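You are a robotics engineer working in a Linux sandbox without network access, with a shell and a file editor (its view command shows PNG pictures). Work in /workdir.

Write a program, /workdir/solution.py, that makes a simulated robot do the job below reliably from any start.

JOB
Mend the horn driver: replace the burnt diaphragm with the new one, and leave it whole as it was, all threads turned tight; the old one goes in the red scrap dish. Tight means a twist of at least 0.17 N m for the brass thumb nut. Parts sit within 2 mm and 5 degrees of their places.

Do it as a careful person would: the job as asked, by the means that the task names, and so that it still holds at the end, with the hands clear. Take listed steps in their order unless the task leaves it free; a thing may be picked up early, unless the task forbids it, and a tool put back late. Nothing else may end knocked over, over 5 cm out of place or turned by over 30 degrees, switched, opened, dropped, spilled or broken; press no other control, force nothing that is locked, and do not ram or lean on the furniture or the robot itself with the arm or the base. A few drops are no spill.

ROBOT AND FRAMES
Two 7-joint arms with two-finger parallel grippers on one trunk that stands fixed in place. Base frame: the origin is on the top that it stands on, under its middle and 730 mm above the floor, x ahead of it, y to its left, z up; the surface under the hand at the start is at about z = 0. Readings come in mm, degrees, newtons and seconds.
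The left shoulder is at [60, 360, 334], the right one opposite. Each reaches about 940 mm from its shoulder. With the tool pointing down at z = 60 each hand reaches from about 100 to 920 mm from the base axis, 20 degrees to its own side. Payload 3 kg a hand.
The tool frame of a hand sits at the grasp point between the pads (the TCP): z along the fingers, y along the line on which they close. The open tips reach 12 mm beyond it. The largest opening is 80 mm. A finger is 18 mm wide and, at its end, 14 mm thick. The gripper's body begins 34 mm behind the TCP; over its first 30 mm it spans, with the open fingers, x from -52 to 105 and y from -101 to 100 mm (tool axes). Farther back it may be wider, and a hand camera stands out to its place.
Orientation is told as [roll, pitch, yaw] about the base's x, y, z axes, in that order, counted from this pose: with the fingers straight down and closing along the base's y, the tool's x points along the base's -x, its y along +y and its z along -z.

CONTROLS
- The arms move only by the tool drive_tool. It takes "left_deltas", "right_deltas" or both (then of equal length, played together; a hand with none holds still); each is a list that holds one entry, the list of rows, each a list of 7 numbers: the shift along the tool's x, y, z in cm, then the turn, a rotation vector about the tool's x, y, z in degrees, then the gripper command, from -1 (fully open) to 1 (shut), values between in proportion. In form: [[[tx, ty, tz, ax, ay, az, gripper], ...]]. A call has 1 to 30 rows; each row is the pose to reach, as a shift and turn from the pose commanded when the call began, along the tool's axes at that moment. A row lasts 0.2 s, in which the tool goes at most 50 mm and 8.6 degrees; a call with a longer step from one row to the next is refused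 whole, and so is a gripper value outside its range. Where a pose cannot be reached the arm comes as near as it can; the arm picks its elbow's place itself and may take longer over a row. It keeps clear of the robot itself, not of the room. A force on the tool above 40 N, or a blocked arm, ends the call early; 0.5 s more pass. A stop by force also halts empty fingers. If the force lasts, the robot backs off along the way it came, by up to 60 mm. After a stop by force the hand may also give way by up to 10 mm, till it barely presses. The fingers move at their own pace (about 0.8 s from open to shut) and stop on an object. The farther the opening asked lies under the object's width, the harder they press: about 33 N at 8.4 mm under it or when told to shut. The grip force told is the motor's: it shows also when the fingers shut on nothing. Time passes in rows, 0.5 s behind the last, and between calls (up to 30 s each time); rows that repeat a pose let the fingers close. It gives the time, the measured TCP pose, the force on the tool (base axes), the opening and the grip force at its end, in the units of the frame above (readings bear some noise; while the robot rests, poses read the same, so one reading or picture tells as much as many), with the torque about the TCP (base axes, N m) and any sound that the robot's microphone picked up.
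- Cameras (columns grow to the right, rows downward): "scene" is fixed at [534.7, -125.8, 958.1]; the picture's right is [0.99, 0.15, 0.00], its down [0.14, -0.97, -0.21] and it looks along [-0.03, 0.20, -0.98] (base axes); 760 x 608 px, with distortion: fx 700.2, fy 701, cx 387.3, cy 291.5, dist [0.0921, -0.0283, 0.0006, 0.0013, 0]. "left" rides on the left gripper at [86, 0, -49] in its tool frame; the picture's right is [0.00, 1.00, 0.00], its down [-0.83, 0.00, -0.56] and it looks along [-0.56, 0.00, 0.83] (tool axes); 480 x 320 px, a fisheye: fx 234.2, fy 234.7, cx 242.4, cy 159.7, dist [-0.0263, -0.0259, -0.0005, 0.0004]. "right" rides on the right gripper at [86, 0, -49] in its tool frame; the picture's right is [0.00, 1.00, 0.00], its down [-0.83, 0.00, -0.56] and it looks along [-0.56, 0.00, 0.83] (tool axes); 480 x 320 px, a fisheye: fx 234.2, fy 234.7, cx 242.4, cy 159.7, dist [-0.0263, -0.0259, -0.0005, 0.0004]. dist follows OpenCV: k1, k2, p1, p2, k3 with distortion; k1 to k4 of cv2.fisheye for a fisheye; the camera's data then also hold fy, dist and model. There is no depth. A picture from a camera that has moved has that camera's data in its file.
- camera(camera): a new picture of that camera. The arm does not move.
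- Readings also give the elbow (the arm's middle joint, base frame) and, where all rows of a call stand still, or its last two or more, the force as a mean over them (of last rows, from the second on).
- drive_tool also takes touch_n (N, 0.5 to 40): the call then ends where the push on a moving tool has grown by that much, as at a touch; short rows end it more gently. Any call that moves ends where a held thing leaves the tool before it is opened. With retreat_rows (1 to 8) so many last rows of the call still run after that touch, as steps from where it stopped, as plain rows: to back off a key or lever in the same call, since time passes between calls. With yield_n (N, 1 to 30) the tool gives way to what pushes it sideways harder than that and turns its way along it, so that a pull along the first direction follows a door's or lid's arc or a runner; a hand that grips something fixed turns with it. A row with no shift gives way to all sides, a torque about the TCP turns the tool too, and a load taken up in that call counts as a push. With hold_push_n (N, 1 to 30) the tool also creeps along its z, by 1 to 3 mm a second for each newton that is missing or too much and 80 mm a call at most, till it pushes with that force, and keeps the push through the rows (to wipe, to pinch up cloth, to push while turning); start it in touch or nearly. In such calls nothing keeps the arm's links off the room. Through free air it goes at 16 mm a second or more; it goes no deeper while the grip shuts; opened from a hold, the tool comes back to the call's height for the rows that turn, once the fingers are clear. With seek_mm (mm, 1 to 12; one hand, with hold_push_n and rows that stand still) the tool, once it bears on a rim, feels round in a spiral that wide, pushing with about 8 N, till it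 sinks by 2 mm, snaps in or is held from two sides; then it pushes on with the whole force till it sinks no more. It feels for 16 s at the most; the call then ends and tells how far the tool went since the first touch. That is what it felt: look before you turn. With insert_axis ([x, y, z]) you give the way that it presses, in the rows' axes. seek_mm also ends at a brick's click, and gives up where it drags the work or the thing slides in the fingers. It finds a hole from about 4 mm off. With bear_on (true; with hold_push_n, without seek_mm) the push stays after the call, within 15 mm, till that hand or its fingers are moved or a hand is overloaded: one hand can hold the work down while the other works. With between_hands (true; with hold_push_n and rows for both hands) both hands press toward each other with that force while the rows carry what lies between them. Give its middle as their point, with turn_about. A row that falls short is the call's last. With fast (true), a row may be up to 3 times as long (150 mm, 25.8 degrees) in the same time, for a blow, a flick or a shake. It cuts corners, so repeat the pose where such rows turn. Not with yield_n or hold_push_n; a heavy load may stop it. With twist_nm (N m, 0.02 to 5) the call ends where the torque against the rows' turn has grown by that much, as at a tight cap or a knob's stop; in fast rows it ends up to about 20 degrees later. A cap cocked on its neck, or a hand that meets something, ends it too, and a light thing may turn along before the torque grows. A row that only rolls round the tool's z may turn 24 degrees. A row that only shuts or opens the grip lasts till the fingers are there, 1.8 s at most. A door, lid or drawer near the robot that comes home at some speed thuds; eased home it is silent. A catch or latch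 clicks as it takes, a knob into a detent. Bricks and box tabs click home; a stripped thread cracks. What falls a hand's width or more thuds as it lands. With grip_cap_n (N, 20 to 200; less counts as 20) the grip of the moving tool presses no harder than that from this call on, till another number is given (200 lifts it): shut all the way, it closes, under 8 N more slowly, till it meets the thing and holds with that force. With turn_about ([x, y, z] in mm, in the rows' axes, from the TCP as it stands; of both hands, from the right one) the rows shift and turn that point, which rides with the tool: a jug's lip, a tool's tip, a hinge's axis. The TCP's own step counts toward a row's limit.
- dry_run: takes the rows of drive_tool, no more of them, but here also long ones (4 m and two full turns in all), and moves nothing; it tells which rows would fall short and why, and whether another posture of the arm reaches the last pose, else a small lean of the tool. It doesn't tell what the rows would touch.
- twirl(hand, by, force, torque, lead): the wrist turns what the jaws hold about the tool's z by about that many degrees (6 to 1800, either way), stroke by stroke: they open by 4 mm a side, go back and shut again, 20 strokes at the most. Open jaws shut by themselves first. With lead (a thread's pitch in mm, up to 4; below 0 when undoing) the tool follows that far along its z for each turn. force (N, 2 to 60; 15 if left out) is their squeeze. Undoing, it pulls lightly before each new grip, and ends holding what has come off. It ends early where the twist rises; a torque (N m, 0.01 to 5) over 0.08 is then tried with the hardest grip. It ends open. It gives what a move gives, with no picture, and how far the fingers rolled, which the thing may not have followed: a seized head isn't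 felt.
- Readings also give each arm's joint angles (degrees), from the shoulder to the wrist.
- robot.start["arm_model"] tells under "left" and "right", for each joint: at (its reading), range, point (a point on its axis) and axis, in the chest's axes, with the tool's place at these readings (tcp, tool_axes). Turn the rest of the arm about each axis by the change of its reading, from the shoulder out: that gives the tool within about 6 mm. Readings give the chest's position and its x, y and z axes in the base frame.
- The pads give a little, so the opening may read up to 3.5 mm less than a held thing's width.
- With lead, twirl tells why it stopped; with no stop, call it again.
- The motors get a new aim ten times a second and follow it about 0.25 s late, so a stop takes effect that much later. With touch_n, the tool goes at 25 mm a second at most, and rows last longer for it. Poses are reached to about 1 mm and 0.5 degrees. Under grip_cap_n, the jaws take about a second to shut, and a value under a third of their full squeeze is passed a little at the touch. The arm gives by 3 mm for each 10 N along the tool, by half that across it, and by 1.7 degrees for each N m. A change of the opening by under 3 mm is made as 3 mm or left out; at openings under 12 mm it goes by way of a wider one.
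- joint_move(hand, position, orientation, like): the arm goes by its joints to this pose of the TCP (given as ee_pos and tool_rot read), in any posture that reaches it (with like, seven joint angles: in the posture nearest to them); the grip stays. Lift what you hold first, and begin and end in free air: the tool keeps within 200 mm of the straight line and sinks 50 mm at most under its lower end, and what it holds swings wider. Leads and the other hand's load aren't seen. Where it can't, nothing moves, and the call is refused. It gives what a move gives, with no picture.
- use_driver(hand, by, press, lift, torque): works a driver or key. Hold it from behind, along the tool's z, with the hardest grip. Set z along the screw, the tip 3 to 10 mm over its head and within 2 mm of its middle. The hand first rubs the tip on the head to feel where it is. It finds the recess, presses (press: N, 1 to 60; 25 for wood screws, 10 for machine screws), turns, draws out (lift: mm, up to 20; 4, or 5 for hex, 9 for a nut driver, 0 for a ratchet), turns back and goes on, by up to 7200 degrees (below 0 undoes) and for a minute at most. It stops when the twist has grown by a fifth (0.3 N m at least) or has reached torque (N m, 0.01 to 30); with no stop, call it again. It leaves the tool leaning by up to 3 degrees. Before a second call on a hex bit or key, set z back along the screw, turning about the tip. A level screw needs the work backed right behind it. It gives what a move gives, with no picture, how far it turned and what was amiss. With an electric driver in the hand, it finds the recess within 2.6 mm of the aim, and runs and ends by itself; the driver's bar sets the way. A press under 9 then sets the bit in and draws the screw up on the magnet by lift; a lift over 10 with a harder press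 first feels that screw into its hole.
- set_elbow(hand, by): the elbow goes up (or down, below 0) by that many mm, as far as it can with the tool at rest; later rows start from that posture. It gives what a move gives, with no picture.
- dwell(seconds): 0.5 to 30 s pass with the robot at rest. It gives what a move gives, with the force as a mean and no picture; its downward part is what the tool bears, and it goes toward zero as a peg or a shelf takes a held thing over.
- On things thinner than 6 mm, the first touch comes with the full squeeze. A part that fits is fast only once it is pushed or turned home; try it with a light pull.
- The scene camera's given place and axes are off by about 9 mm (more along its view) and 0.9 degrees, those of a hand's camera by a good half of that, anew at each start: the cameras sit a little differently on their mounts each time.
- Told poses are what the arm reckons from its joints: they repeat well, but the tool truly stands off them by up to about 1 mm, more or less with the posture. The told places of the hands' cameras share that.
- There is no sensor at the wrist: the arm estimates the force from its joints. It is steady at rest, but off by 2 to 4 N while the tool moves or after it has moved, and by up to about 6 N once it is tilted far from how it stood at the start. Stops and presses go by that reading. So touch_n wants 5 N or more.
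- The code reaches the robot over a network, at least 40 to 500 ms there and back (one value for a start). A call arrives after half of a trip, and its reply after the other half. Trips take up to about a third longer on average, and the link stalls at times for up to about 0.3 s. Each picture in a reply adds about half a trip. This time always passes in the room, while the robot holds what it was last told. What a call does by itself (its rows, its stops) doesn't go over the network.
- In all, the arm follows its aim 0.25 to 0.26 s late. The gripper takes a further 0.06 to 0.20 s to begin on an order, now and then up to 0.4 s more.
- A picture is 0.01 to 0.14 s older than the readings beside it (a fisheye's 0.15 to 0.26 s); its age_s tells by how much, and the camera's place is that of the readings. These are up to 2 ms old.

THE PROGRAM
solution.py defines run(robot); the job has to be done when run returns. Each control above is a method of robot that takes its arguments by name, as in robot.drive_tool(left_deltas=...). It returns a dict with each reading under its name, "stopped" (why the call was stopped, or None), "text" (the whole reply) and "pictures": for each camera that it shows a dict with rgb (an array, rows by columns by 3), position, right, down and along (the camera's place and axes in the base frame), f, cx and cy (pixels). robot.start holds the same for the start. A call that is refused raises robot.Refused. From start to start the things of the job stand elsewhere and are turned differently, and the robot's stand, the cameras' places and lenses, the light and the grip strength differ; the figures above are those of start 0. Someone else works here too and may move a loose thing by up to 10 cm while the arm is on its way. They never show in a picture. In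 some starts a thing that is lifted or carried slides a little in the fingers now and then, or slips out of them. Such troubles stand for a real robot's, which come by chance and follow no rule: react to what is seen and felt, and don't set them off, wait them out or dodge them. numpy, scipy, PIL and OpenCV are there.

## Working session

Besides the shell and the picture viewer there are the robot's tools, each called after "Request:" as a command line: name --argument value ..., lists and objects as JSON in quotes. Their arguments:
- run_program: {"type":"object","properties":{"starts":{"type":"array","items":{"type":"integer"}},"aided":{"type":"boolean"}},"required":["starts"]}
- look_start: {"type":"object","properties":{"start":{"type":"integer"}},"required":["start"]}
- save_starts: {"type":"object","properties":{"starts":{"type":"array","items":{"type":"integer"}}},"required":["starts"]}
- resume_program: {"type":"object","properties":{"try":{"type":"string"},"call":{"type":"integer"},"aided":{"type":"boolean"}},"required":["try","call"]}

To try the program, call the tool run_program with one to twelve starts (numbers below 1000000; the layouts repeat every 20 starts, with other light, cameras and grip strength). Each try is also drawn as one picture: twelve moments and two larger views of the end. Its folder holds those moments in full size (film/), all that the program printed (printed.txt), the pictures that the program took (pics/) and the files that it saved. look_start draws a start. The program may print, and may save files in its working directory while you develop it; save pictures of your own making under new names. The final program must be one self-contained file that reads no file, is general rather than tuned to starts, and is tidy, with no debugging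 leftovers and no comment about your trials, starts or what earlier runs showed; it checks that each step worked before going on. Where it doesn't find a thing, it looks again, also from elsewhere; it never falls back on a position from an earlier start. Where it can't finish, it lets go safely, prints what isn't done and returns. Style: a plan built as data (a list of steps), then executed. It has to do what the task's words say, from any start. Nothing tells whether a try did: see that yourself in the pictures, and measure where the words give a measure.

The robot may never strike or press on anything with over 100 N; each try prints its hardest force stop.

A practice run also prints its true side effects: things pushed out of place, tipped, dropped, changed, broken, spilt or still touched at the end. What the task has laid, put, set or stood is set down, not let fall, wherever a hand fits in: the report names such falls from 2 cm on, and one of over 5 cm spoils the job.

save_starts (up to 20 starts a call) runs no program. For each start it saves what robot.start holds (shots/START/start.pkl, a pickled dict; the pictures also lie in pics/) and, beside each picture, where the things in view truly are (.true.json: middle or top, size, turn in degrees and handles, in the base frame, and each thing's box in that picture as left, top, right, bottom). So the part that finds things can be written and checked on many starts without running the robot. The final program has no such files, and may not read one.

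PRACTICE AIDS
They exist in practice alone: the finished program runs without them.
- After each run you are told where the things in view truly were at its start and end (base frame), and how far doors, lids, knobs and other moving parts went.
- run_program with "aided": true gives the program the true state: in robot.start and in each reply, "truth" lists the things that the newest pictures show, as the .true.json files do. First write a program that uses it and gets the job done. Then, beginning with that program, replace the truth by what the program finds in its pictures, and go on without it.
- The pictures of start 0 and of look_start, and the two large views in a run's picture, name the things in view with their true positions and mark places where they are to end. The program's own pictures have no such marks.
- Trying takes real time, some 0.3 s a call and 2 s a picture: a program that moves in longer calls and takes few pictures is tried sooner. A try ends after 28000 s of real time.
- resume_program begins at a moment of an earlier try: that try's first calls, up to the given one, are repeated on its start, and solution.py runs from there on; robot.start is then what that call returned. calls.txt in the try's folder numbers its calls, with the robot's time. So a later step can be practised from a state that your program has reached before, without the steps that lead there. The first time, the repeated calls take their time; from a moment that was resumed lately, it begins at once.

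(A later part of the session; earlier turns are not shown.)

Request:
run_program --starts '[20,21,22,23,24,25,26,27,28,29,30,31]' --aided true

```text
start 20: the program ran to its end; ended at 573 s after 243 calls; force stops 0; side effects: none; picture: runs/008_start20/film.png
truly, at the start (base frame, mm): new diaphragm middle [563.0, 27.0, 18.0], turned -121.0 degrees; driver cover middle [417.0, 7.0, 67.0], turned 45.0 degrees; brass thumb nut middle [390.0, -21.0, 86.0], turned 45.0 degrees; brass thumb nut middle [445.0, 35.0, 86.0], turned 45.0 degrees; red scrap dish top [575.0, 158.0, 13.0], turned 45.0 degrees; horn driver leaflet middle [293.0, 289.0, 133.0], turned 41.0 degrees; red scrap dish middle [575.0, 158.0, 20.0], turned 45.0 degrees; horn driver magnet middle [417.0, 7.0, 51.0], turned 45.0 degrees; orange cloth middle [492.0, 518.0, 19.0], its own corners [[582.0, 475.0, 1.0], [563.0, 558.0, 1.0], [448.0, 513.0, 23.0], [507.0, 464.0, 1.0]], 22% lying open; driver repair board middle [421.0, 3.0, 8.0], turned 45.0 degrees
truly, at the end (base frame, mm): new diaphragm middle [563.0, 27.0, 18.0], turned -121.0 degrees; driver cover middle [416.0, 8.0, 67.0], turned 45.0 degrees; brass thumb nut middle [304.0, -197.0, 16.0], turned -72.0 degrees; brass thumb nut middle [243.0, -136.0, 16.0], turned -69.0 degrees; red scrap dish top [575.0, 158.0, 13.0], turned 45.0 degrees; horn driver magnet middle [417.0, 7.0, 51.0], turned 45.0 degrees; driver repair board middle [421.0, 4.0, 8.0], turned 45.0 degrees; red scrap dish middle [575.0, 158.0, 20.0], turned 45.0 degrees; horn driver leaflet middle [293.0, 289.0, 133.0], turned 41.0 degrees; orange cloth middle [492.0, 518.0, 19.0], its own corners [[582.0, 475.0, 1.0], [563.0, 558.0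, 1.0], [448.0, 513.0, 23.0], [507.0, 464.0, 1.0]], 22% lying open
park felt pad: the fingers did not get hold of the felt pad
park felt pad: the fingers met something on the way to the felt pad
park felt pad: the hand did not get where it was sent
park felt pad: the hand did not get where it was sent
park felt pad: the hand did not get where it was sent
Not done: park felt pad, scrap burnt diaphragm, seat new diaphragm, seat felt pad, seat cover, seat near nut, tighten near nut, seat far nut, tighten far nut, inspect burnt diaphragm

start 21: the program ran to its end; ended at 262 s after 109 calls; force stops 0; side effects: none; picture: runs/008_start21/film.png
truly, at the start (base frame, mm): new diaphragm middle [605.0, -13.0, 9.0], turned 69.0 degrees; driver cover middle [417.0, 7.0, 67.0], turned 45.0 degrees; brass thumb nut middle [390.0, -21.0, 86.0], turned 45.0 degrees; brass thumb nut middle [445.0, 35.0, 86.0], turned 45.0 degrees; red scrap dish top [575.0, 158.0, 13.0], turned 45.0 degrees; red scrap dish middle [575.0, 158.0, 20.0], turned 45.0 degrees; horn driver magnet middle [417.0, 7.0, 51.0], turned 45.0 degrees; orange cloth middle [492.0, 518.0, 19.0], its own corners [[582.0, 475.0, 1.0], [563.0, 558.0, 1.0], [448.0, 513.0, 23.0], [507.0, 464.0, 1.0]], 22% lying open; driver repair board middle [421.0, 3.0, 8.0], turned 45.0 degrees; horn driver leaflet middle [272.0, 269.0, 133.0], turned 52.0 degrees
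truly, at the end (base frame, mm): new diaphragm middle [605.0, -13.0, 9.0], turned 69.0 degrees; driver cover middle [418.0, 7.0, 67.0], turned 45.0 degrees; brass thumb nut middle [303.0, -196.0, 16.0], turned -69.0 degrees; brass thumb nut middle [241.0, -135.0, 16.0], turned -70.0 degrees; red scrap dish top [575.0, 158.0, 13.0], turned 45.0 degrees; horn driver magnet middle [418.0, 7.0, 51.0], turned 45.0 degrees; driver repair board middle [421.0, 3.0, 8.0], turned 45.0 degrees; yellow band t-shirt middle [-84.0, -148.0, 35.0], its own corners (two of the hem, then the upper outer ends) [[-24.0, -94.0, 2.0], [-65.0, -160.0, 1.0], [-165.0, -90.0, 1.0], [10.0, -157.0, 3.0]], the middle of its top edge [-186.0, -175.0, 2.0], 17% lying open; orange cloth middle [492.0, 518.0, 19.0], its own corners [[582.0, 475.0, 1.0], [563.0, 558.0, 1.0], [448.0, 513.0, 23.0], [507.0, 464.0, 1.0]], 22% lying open; horn driver leaflet middle [272.0, 269.0, 133.0], turned 52.0 degrees
park far nut: the hand did not get where it was sent
park far nut: the hand did not get where it was sent
park far nut: the hand did not get where it was sent
park far nut: the hand did not get where it was sent
park far nut: the hand did not get where it was sent
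Not done: park far nut, park cover, park felt pad, scrap burnt diaphragm, seat new diaphragm, seat felt pad, seat cover, seat near nut, tighten near nut, seat far nut, tighten far nut, inspect burnt diaphragm

start 22: the program ran to its end; ended at 277 s after 100 calls; force stops 0; side effects: none; picture: runs/008_start22/film.png
truly, at the start (base frame, mm): new diaphragm middle [633.0, 48.0, 14.0], turned -173.0 degrees; driver cover middle [417.0, 7.0, 67.0], turned 45.0 degrees; brass thumb nut middle [390.0, -21.0, 86.0], turned 45.0 degrees; brass thumb nut middle [445.0, 35.0, 86.0], turned 45.0 degrees; red scrap dish top [575.0, 158.0, 13.0], turned 45.0 degrees; horn driver leaflet middle [296.0, 298.0, 133.0], turned 34.0 degrees; red scrap dish middle [575.0, 158.0, 20.0], turned 45.0 degrees; orange cloth middle [492.0, 518.0, 19.0], its own corners [[582.0, 475.0, 1.0], [563.0, 558.0, 1.0], [448.0, 513.0, 23.0], [507.0, 464.0, 1.0]], 22% lying open
truly, at the end (base frame, mm): new diaphragm middle [634.0, 47.0, 13.0], turned -174.0 degrees; driver cover middle [418.0, 8.0, 67.0], turned 45.0 degrees; brass thumb nut middle [302.0, -196.0, 16.0], turned -59.0 degrees; brass thumb nut middle [239.0, -131.0, 16.0], turned -61.0 degrees; red scrap dish top [575.0, 158.0, 13.0], turned 45.0 degrees; horn driver magnet middle [418.0, 8.0, 51.0], turned 45.0 degrees; driver repair board middle [421.0, 4.0, 8.0], turned 45.0 degrees; yellow band t-shirt middle [-84.0, -148.0, 35.0], its own corners (two of the hem, then the upper outer ends) [[-24.0, -94.0, 2.0], [-65.0, -160.0, 1.0], [-165.0, -90.0, 1.0], [10.0, -157.0, 3.0]], the middle of its top edge [-186.0, -175.0, 2.0], 17% lying open; orange cloth middle [492.0, 518.0, 19.0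], its own corners [[582.0, 475.0, 1.0], [563.0, 558.0, 1.0], [448.0, 513.0, 23.0], [507.0, 464.0, 1.0]], 22% lying open; horn driver leaflet middle [296.0, 298.0, 133.0], turned 34.0 degrees; red scrap dish middle [575.0, 158.0, 20.0], turned 45.0 degrees
park far nut: the hand did not get where it was sent
park far nut: the hand did not get where it was sent
park far nut: the hand did not get where it was sent
park far nut: the hand did not get where it was sent
park far nut: the hand did not get where it was sent
Not done: park far nut, park cover, park felt pad, scrap burnt diaphragm, seat new diaphragm, seat felt pad, seat cover, seat near nut, tighten near nut, seat far nut, tighten far nut, inspect burnt diaphragm

start 23: the program ran to its end; ended at 265 s after 104 calls; force stops 0; side effects: none; picture: runs/008_start23/film.png
truly, at the start (base frame, mm): new diaphragm middle [582.0, 19.0, 18.0], turned 65.0 degrees; driver cover middle [417.0, 7.0, 67.0], turned 45.0 degrees; brass thumb nut middle [390.0, -21.0, 86.0], turned 45.0 degrees; brass thumb nut middle [445.0, 35.0, 86.0], turned 45.0 degrees; red scrap dish top [509.0, 145.0, 13.0], turned -145.0 degrees; orange cloth middle [491.0, 519.0, 19.0], its own corners [[582.0, 476.0, 1.0], [563.0, 558.0, 1.0], [447.0, 513.0, 23.0], [507.0, 464.0, 1.0]], 22% lying open; red scrap dish middle [509.0, 145.0, 20.0], turned -145.0 degrees; horn driver magnet middle [417.0, 7.0, 51.0], turned 45.0 degrees; driver repair board middle [421.0, 3.0, 8.0], turned 45.0 degrees; horn driver leaflet middle [247.0, 231.0, 133.0], turned 33.0 degrees
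truly, at the end (base frame, mm): new diaphragm middle [582.0, 19.0, 18.0], turned 65.0 degrees; driver cover middle [418.0, 7.0, 67.0], turned 45.0 degrees; brass thumb nut middle [303.0, -196.0, 16.0], turned -61.0 degrees; brass thumb nut middle [241.0, -134.0, 16.0], turned -61.0 degrees; red scrap dish top [509.0, 145.0, 13.0], turned -145.0 degrees; horn driver magnet middle [418.0, 7.0, 51.0], turned 45.0 degrees; driver repair board middle [421.0, 4.0, 8.0], turned 45.0 degrees; yellow band t-shirt middle [-84.0, -148.0, 35.0], its own corners (two of the hem, then the upper outer ends) [[-24.0, -94.0, 2.0], [-65.0, -160.0, 1.0], [-165.0, -90.0, 1.0], [10.0, -157.0, 3.0]], the middle of its top edge [-186.0, -175.0, 2.0], 17% lying open; horn driver leaflet middle [247.0, 231.0, 133.0], turned 33.0 degrees; orange cloth middle [491.0, 519.0, 19.0], its own corners [[582.0, 476.0, 1.0], [563.0, 558.0, 1.0], [447.0, 513.0, 23.0], [507.0, 464.0, 1.0]], 22% lying open; red scrap dish middle [509.0, 145.0, 20.0], turned -145.0 degrees
park far nut: the hand did not get where it was sent
park far nut: the hand did not get where it was sent
park far nut: the hand did not get where it was sent
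park far nut: the hand did not get where it was sent
park far nut: the hand did not get where it was sent
Not done: park far nut, park cover, park felt pad, scrap burnt diaphragm, seat new diaphragm, seat felt pad, seat cover, seat near nut, tighten near nut, seat far nut, tighten far nut, inspect burnt diaphragm

start 24: the program ran to its end; ended at 408 s after 190 calls; force stops 0; side effects: wj back cover is still touched; picture: runs/008_start24/film.png
truly, at the start (base frame, mm): new diaphragm middle [593.0, 27.0, 18.0], turned 54.0 degrees; driver cover middle [417.0, 7.0, 67.0], turned 45.0 degrees; brass thumb nut middle [390.0, -21.0, 86.0], turned 45.0 degrees; brass thumb nut middle [445.0, 35.0, 86.0], turned 45.0 degrees; red scrap dish top [575.0, 158.0, 13.0], turned 45.0 degrees; red scrap dish middle [575.0, 158.0, 20.0], turned 45.0 degrees; horn driver magnet middle [417.0, 7.0, 51.0], turned 45.0 degrees; horn driver leaflet middle [227.0, 229.0, 133.0], turned 40.0 degrees; driver repair board middle [421.0, 3.0, 8.0], turned 45.0 degrees; orange cloth middle [492.0, 518.0, 19.0], its own corners [[582.0, 475.0, 1.0], [563.0, 558.0, 1.0], [448.0, 513.0, 23.0], [507.0, 464.0, 1.0]], 22% lying open
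truly, at the end (base frame, mm): new diaphragm middle [593.0, 27.0, 18.0], turned 54.0 degrees; felt pad middle [417.0, 7.0, 69.0], turned 45.0 degrees; driver cover middle [503.0, 113.0, 133.0], turned -135.0 degrees; brass thumb nut middle [302.0, -195.0, 16.0], turned -90.0 degrees; brass thumb nut middle [240.0, -133.0, 16.0], turned -66.0 degrees; burnt diaphragm middle [417.0, 7.0, 58.0], turned 45.0 degrees; red scrap dish top [575.0, 158.0, 13.0], turned 45.0 degrees; red scrap dish middle [575.0, 158.0, 20.0], turned 45.0 degrees; horn driver magnet middle [417.0, 7.0, 51.0], turned 45.0 degrees; driver repair board middle [421.0, 4.0, 8.0], turned 45.0 degrees; horn driver leaflet middle [227.0, 229.0, 133.0], turned 40.0 degrees; orange cloth middle [492.0, 518.0, 19.0], its own corners [[582.0, 475.0, 1.0], [563.0, 558.0, 1.0], [448.0, 513.0, 23.0], [507.0, 464.0, 1.0]], 22% lying open
park far nut: the hand did not get where it was sent
park far nut: the hand did not get where it was sent
park far nut: the hand did not get where it was sent
park far nut: the hand did not get where it was sent
park cover: there is no bare place on the board
park cover: there is no bare place on the board
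park cover: there is no bare place on the board
park cover: there is no bare place on the board
park cover: there is no bare place on the board
Not done: park cover, park felt pad, scrap burnt diaphragm, seat new diaphragm, seat felt pad, seat cover, seat near nut, tighten near nut, seat far nut, tighten far nut, inspect burnt diaphragm

start 25: the program ran to its end; ended at 246 s after 101 calls; force stops 0; side effects: none; picture: runs/008_start25/film.png
truly, at the start (base frame, mm): new diaphragm middle [627.0, 35.0, 10.0], turned -65.0 degrees; driver cover middle [417.0, 7.0, 67.0], turned 45.0 degrees; brass thumb nut middle [390.0, -21.0, 86.0], turned 45.0 degrees; brass thumb nut middle [445.0, 35.0, 86.0], turned 45.0 degrees; red scrap dish top [575.0, 158.0, 13.0], turned 45.0 degrees; red scrap dish middle [575.0, 158.0, 20.0], turned 45.0 degrees; orange cloth middle [491.0, 519.0, 19.0], its own corners [[582.0, 476.0, 1.0], [563.0, 558.0, 1.0], [447.0, 513.0, 23.0], [507.0, 464.0, 1.0]], 22% lying open; horn driver leaflet middle [232.0, 254.0, 133.0], turned 43.0 degrees; horn driver magnet middle [417.0, 7.0, 51.0], turned 45.0 degrees; driver repair board middle [421.0, 4.0, 8.0], turned 45.0 degrees
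truly, at the end (base frame, mm): new diaphragm middle [627.0, 35.0, 10.0], turned -65.0 degrees; driver cover middle [418.0, 8.0, 67.0], turned 45.0 degrees; brass thumb nut middle [303.0, -195.0, 16.0], turned -70.0 degrees; brass thumb nut middle [241.0, -134.0, 16.0], turned -60.0 degrees; red scrap dish top [575.0, 158.0, 13.0], turned 45.0 degrees; horn driver magnet middle [418.0, 8.0, 51.0], turned 45.0 degrees; driver repair board middle [421.0, 4.0, 8.0], turned 45.0 degrees; yellow band t-shirt middle [-84.0, -148.0, 35.0], its own corners (two of the hem, then the upper outer ends) [[-24.0, -94.0, 2.0], [-65.0, -160.0, 1.0], [-165.0, -90.0, 1.0], [10.0, -157.0, 3.0]], the middle of its top edge [-186.0, -175.0, 2.0], 17% lying open; horn driver leaflet middle [232.0, 254.0, 133.0], turned 43.0 degrees; orange cloth middle [491.0, 519.0, 19.0], its own corners [[582.0, 476.0, 1.0], [563.0, 558.0, 1.0], [447.0, 513.0, 23.0], [507.0, 464.0, 1.0]], 22% lying open
park far nut: the hand did not get where it was sent
park far nut: the hand did not get where it was sent
park far nut: the hand did not get where it was sent
park far nut: the hand did not get where it was sent
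park far nut: the hand did not get where it was sent
Not done: park far nut, park cover, park felt pad, scrap burnt diaphragm, seat new diaphragm, seat felt pad, seat cover, seat near nut, tighten near nut, seat far nut, tighten far nut, inspect burnt diaphragm

start 26: the program ran to its end; ended at 265 s after 101 calls; force stops 0; side effects: none; picture: runs/008_start26/film.png
truly, at the start (base frame, mm): new diaphragm middle [618.0, 13.0, 9.0], turned -175.0 degrees; driver cover middle [417.0, 7.0, 67.0], turned 45.0 degrees; brass thumb nut middle [390.0, -21.0, 86.0], turned 45.0 degrees; brass thumb nut middle [445.0, 35.0, 86.0], turned 45.0 degrees; red scrap dish top [575.0, 158.0, 13.0], turned 45.0 degrees; red scrap dish middle [575.0, 158.0, 20.0], turned 45.0 degrees; horn driver magnet middle [417.0, 7.0, 51.0], turned 45.0 degrees; orange cloth middle [491.0, 519.0, 19.0], its own corners [[582.0, 476.0, 1.0], [563.0, 558.0, 1.0], [447.0, 513.0, 23.0], [507.0, 464.0, 1.0]], 22% lying open; horn driver leaflet middle [201.0, 219.0, 133.0], turned 45.0 degrees; driver repair board middle [421.0, 4.0, 8.0], turned 45.0 degrees
truly, at the end (base frame, mm): new diaphragm middle [618.0, 13.0, 9.0], turned -175.0 degrees; driver cover middle [418.0, 7.0, 67.0], turned 45.0 degrees; brass thumb nut middle [303.0, -196.0, 16.0], turned -80.0 degrees; brass thumb nut middle [240.0, -134.0, 16.0], turned -112.0 degrees; red scrap dish top [575.0, 158.0, 13.0], turned 45.0 degrees; horn driver magnet middle [418.0, 7.0, 51.0], turned 45.0 degrees; driver repair board middle [421.0, 4.0, 8.0], turned 45.0 degrees; yellow band t-shirt middle [-84.0, -148.0, 35.0], its own corners (two of the hem, then the upper outer ends) [[-24.0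, -94.0, 2.0], [-65.0, -160.0, 1.0], [-165.0, -90.0, 1.0], [10.0, -157.0, 3.0]], the middle of its top edge [-186.0, -175.0, 2.0], 17% lying open; horn driver leaflet middle [201.0, 219.0, 133.0], turned 45.0 degrees; orange cloth middle [491.0, 519.0, 19.0], its own corners [[582.0, 476.0, 1.0], [563.0, 558.0, 1.0], [447.0, 513.0, 23.0], [507.0, 464.0, 1.0]], 22% lying open; red scrap dish middle [575.0, 158.0, 20.0], turned 45.0 degrees
park far nut: the hand did not get where it was sent
park far nut: the hand did not get where it was sent
park far nut: the hand did not get where it was sent
park far nut: the hand did not get where it was sent
park far nut: the hand did not get where it was sent
Not done: park far nut, park cover, park felt pad, scrap burnt diaphragm, seat new diaphragm, seat felt pad, seat cover, seat near nut, tighten near nut, seat far nut, tighten far nut, inspect burnt diaphragm

start 27: the program ran to its end; ended at 254 s after 105 calls; force stops 0; side effects: none; picture: runs/008_start27/film.png
truly, at the start (base frame, mm): new diaphragm middle [598.0, -10.0, 9.0], turned -20.0 degrees; driver cover middle [417.0, 7.0, 67.0], turned 45.0 degrees; brass thumb nut middle [390.0, -21.0, 86.0], turned 45.0 degrees; brass thumb nut middle [445.0, 35.0, 86.0], turned 45.0 degrees; red scrap dish top [575.0, 158.0, 13.0], turned 45.0 degrees; red scrap dish middle [575.0, 158.0, 20.0], turned 45.0 degrees; orange cloth middle [492.0, 518.0, 19.0], its own corners [[582.0, 475.0, 1.0], [563.0, 558.0, 1.0], [448.0, 513.0, 23.0], [507.0, 464.0, 1.0]], 22% lying open; horn driver leaflet middle [272.0, 261.0, 133.0], turned 58.0 degrees; horn driver magnet middle [417.0, 7.0, 51.0], turned 45.0 degrees
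truly, at the end (base frame, mm): new diaphragm middle [598.0, -10.0, 9.0], turned -20.0 degrees; driver cover middle [417.0, 7.0, 67.0], turned 45.0 degrees; brass thumb nut middle [301.0, -196.0, 16.0], turned -64.0 degrees; brass thumb nut middle [240.0, -133.0, 16.0], turned -62.0 degrees; red scrap dish top [575.0, 157.0, 13.0], turned 45.0 degrees; horn driver magnet middle [417.0, 7.0, 51.0], turned 45.0 degrees; driver repair board middle [421.0, 3.0, 8.0], turned 45.0 degrees; yellow band t-shirt middle [-84.0, -148.0, 35.0], its own corners (two of the hem, then the upper outer ends) [[-24.0, -94.0, 2.0], [-65.0, -160.0, 1.0], [-165.0, -90.0, 1.0], [10.0, -157.0, 3.0]], the middle of its top edge [-186.0, -175.0, 2.0], 17% lying open; orange cloth middle [492.0, 518.0, 19.0], its own corners [[582.0, 475.0, 1.0], [563.0, 558.0, 1.0], [448.0, 513.0, 23.0], [507.0, 464.0, 1.0]], 22% lying open; horn driver leaflet middle [272.0, 261.0, 133.0], turned 58.0 degrees
park far nut: the hand did not get where it was sent
park far nut: the hand did not get where it was sent
park far nut: the hand did not get where it was sent
park far nut: the hand did not get where it was sent
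park far nut: the hand did not get where it was sent
Not done: park far nut, park cover, park felt pad, scrap burnt diaphragm, seat new diaphragm, seat felt pad, seat cover, seat near nut, tighten near nut, seat far nut, tighten far nut, inspect burnt diaphragm

start 28: the program ran to its end; ended at 270 s after 108 calls; force stops 0; side effects: none; picture: runs/008_start28/film.png
truly, at the start (base frame, mm): new diaphragm middle [619.0, -1.0, 9.0], turned 14.0 degrees; driver cover middle [417.0, 7.0, 67.0], turned 45.0 degrees; brass thumb nut middle [390.0, -21.0, 86.0], turned 45.0 degrees; brass thumb nut middle [445.0, 35.0, 86.0], turned 45.0 degrees; red scrap dish top [530.0, 158.0, 13.0], turned 1.0 degrees; horn driver leaflet middle [264.0, 284.0, 133.0], turned 53.0 degrees; red scrap dish middle [530.0, 158.0, 20.0], turned 1.0 degrees; orange cloth middle [492.0, 518.0, 19.0], its own corners [[582.0, 475.0, 1.0], [563.0, 558.0, 1.0], [448.0, 513.0, 23.0], [507.0, 464.0, 1.0]], 22% lying open; horn driver magnet middle [417.0, 7.0, 51.0], turned 45.0 degrees; driver repair board middle [421.0, 3.0, 8.0], turned 45.0 degrees
truly, at the end (base frame, mm): new diaphragm middle [619.0, -1.0, 9.0], turned 14.0 degrees; driver cover middle [417.0, 7.0, 67.0], turned 45.0 degrees; brass thumb nut middle [302.0, -196.0, 16.0], turned -59.0 degrees; brass thumb nut middle [241.0, -135.0, 16.0], turned -69.0 degrees; red scrap dish top [531.0, 158.0, 13.0], turned 1.0 degrees; horn driver magnet middle [417.0, 7.0, 51.0], turned 45.0 degrees; driver repair board middle [421.0, 4.0, 8.0], turned 45.0 degrees; yellow band t-shirt middle [-84.0, -148.0, 35.0], its own corners (two of the hem, then the upper outer ends) [[-24.0, -94.0,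 2.0], [-65.0, -160.0, 1.0], [-165.0, -90.0, 1.0], [10.0, -157.0, 3.0]], the middle of its top edge [-186.0, -175.0, 2.0], 17% lying open; orange cloth middle [492.0, 518.0, 19.0], its own corners [[582.0, 475.0, 1.0], [563.0, 558.0, 1.0], [448.0, 513.0, 23.0], [507.0, 464.0, 1.0]], 22% lying open; horn driver leaflet middle [264.0, 284.0, 133.0], turned 53.0 degrees; red scrap dish middle [531.0, 158.0, 20.0], turned 1.0 degrees
park far nut: the hand did not get where it was sent
park far nut: the hand did not get where it was sent
park far nut: the hand did not get where it was sent
park far nut: the hand did not get where it was sent
park far nut: the hand did not get where it was sent
Not done: park far nut, park cover, park felt pad, scrap burnt diaphragm, seat new diaphragm, seat felt pad, seat cover, seat near nut, tighten near nut, seat far nut, tighten far nut, inspect burnt diaphragm

start 29: the program ran to its end; ended at 277 s after 108 calls; force stops 0; side effects: none; picture: runs/008_start29/film.png
truly, at the start (base frame, mm): new diaphragm middle [566.0, 33.0, 18.0], turned 4.0 degrees; driver cover middle [417.0, 7.0, 67.0], turned 45.0 degrees; brass thumb nut middle [390.0, -21.0, 86.0], turned 45.0 degrees; brass thumb nut middle [445.0, 35.0, 86.0], turned 45.0 degrees; red scrap dish top [575.0, 158.0, 13.0], turned 45.0 degrees; red scrap dish middle [575.0, 158.0, 20.0], turned 45.0 degrees; horn driver leaflet middle [260.0, 276.0, 133.0], turned 46.0 degrees; orange cloth middle [492.0, 518.0, 19.0], its own corners [[582.0, 475.0, 1.0], [563.0, 558.0, 1.0], [448.0, 513.0, 23.0], [507.0, 464.0, 1.0]], 22% lying open; horn driver magnet middle [417.0, 7.0, 51.0], turned 45.0 degrees; driver repair board middle [421.0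, 3.0, 8.0], turned 45.0 degrees
truly, at the end (base frame, mm): new diaphragm middle [566.0, 33.0, 18.0], turned 4.0 degrees; driver cover middle [416.0, 7.0, 67.0], turned 45.0 degrees; brass thumb nut middle [300.0, -196.0, 16.0], turned -59.0 degrees; brass thumb nut middle [238.0, -133.0, 16.0], turned -61.0 degrees; red scrap dish top [575.0, 157.0, 13.0], turned 45.0 degrees; horn driver magnet middle [416.0, 7.0, 51.0], turned 45.0 degrees; driver repair board middle [420.0, 3.0, 8.0], turned 45.0 degrees; yellow band t-shirt middle [-84.0, -148.0, 35.0], its own corners (two of the hem, then the upper outer ends) [[-24.0, -94.0, 2.0], [-65.0, -160.0, 1.0], [-165.0, -90.0, 1.0], [10.0, -157.0, 3.0]], the middle of its top edge [-186.0, -175.0, 2.0], 17% lying open; orange cloth middle [492.0, 518.0, 19.0], its own corners [[582.0, 475.0, 1.0], [563.0, 558.0, 1.0], [448.0, 513.0, 23.0], [507.0, 464.0, 1.0]], 22% lying open; horn driver leaflet middle [260.0, 276.0, 133.0], turned 46.0 degrees
park far nut: the hand did not get where it was sent
park far nut: the hand did not get where it was sent
park far nut: the hand did not get where it was sent
park far nut: the hand did not get where it was sent
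park far nut: the hand did not get where it was sent
Not done: park far nut, park cover, park felt pad, scrap burnt diaphragm, seat new diaphragm, seat felt pad, seat cover, seat near nut, tighten near nut, seat far nut, tighten far nut, inspect burnt diaphragm

start 30: the program ran to its end; ended at 278 s after 109 calls; force stops 0; side effects: none; picture: runs/008_start30/film.png
truly, at the start (base frame, mm): new diaphragm middle [617.0, 47.0, 18.0], turned -121.0 degrees; driver cover middle [417.0, 7.0, 67.0], turned 45.0 degrees; brass thumb nut middle [390.0, -21.0, 86.0], turned 45.0 degrees; brass thumb nut middle [445.0, 35.0, 86.0], turned 45.0 degrees; red scrap dish top [543.0, 157.0, 13.0], turned 113.0 degrees; red scrap dish middle [543.0, 157.0, 20.0], turned 113.0 degrees; horn driver leaflet middle [187.0, 195.0, 133.0], turned 44.0 degrees; horn driver magnet middle [417.0, 7.0, 51.0], turned 45.0 degrees; orange cloth middle [491.0, 519.0, 19.0], its own corners [[582.0, 476.0, 1.0], [563.0, 558.0, 1.0], [447.0, 513.0, 23.0], [507.0, 464.0, 1.0]], 22% lying open; driver repair board middle [421.0, 4.0, 8.0], turned 45.0 degrees
truly, at the end (base frame, mm): new diaphragm middle [616.0, 47.0, 18.0], turned -121.0 degrees; driver cover middle [416.0, 7.0, 67.0], turned 45.0 degrees; brass thumb nut middle [300.0, -197.0, 16.0], turned -69.0 degrees; brass thumb nut middle [238.0, -133.0, 16.0], turned -89.0 degrees; red scrap dish top [542.0, 157.0, 13.0], turned 113.0 degrees; horn driver magnet middle [416.0, 7.0, 51.0], turned 45.0 degrees; driver repair board middle [420.0, 4.0, 8.0], turned 45.0 degrees; horn driver leaflet middle [187.0, 195.0, 133.0], turned 44.0 degrees; yellow band t-shirt middle [-84.0, -148.0,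 35.0], its own corners (two of the hem, then the upper outer ends) [[-24.0, -94.0, 2.0], [-65.0, -160.0, 1.0], [-165.0, -90.0, 1.0], [10.0, -157.0, 3.0]], the middle of its top edge [-186.0, -175.0, 2.0], 17% lying open; orange cloth middle [491.0, 519.0, 19.0], its own corners [[582.0, 476.0, 1.0], [563.0, 558.0, 1.0], [447.0, 513.0, 23.0], [507.0, 464.0, 1.0]], 22% lying open
park far nut: the hand did not get where it was sent
park far nut: the hand did not get where it was sent
park far nut: the hand did not get where it was sent
park far nut: the hand did not get where it was sent
park far nut: the hand did not get where it was sent
Not done: park far nut, park cover, park felt pad, scrap burnt diaphragm, seat new diaphragm, seat felt pad, seat cover, seat near nut, tighten near nut, seat far nut, tighten far nut, inspect burnt diaphragm

start 31: the program ran to its end; ended at 275 s after 109 calls; force stops 0; side effects: none; picture: runs/008_start31/film.png
truly, at the start (base frame, mm): new diaphragm middle [561.0, 16.0, 18.0], turned 18.0 degrees; driver cover middle [417.0, 7.0, 67.0], turned 45.0 degrees; brass thumb nut middle [390.0, -21.0, 86.0], turned 45.0 degrees; brass thumb nut middle [445.0, 35.0, 86.0], turned 45.0 degrees; red scrap dish top [575.0, 158.0, 13.0], turned 45.0 degrees; horn driver leaflet middle [280.0, 283.0, 133.0], turned 54.0 degrees; red scrap dish middle [575.0, 158.0, 20.0], turned 45.0 degrees; horn driver magnet middle [417.0, 7.0, 51.0], turned 45.0 degrees; orange cloth middle [491.0, 519.0, 19.0], its own corners [[582.0, 476.0, 1.0], [563.0, 558.0, 1.0], [447.0, 513.0, 23.0], [507.0, 464.0, 1.0]], 22% lying open; driver repair board middle [421.0, 4.0, 8.0], turned 45.0 degrees
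truly, at the end (base frame, mm): new diaphragm middle [561.0, 15.0, 18.0], turned 18.0 degrees; driver cover middle [416.0, 6.0, 67.0], turned 45.0 degrees; brass thumb nut middle [302.0, -198.0, 16.0], turned -70.0 degrees; brass thumb nut middle [239.0, -136.0, 16.0], turned -60.0 degrees; red scrap dish top [574.0, 157.0, 13.0], turned 45.0 degrees; horn driver magnet middle [416.0, 6.0, 51.0], turned 45.0 degrees; driver repair board middle [420.0, 3.0, 8.0], turned 45.0 degrees; yellow band t-shirt middle [-84.0, -148.0, 35.0], its own corners (two of the hem, then the upper outer ends) [[-24.0, -94.0, 2.0], [-65.0, -160.0, 1.0], [-165.0, -90.0, 1.0], [10.0, -157.0, 3.0]], the middle of its top edge [-186.0, -175.0, 2.0], 17% lying open; orange cloth middle [491.0, 519.0, 19.0], its own corners [[582.0, 476.0, 1.0], [563.0, 558.0, 1.0], [447.0, 513.0, 23.0], [507.0, 464.0, 1.0]], 22% lying open; horn driver leaflet middle [280.0, 283.0, 133.0], turned 54.0 degrees
park far nut: the hand did not get where it was sent
park far nut: the hand did not get where it was sent
park far nut: the hand did not get where it was sent
park far nut: the hand did not get where it was sent
park far nut: the hand did not get where it was sent
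Not done: park far nut, park cover, park felt pad, scrap burnt diaphragm, seat new diaphragm, seat felt pad, seat cover, seat near nut, tighten near nut, seat far nut, tighten far nut, inspect burnt diaphragm
```

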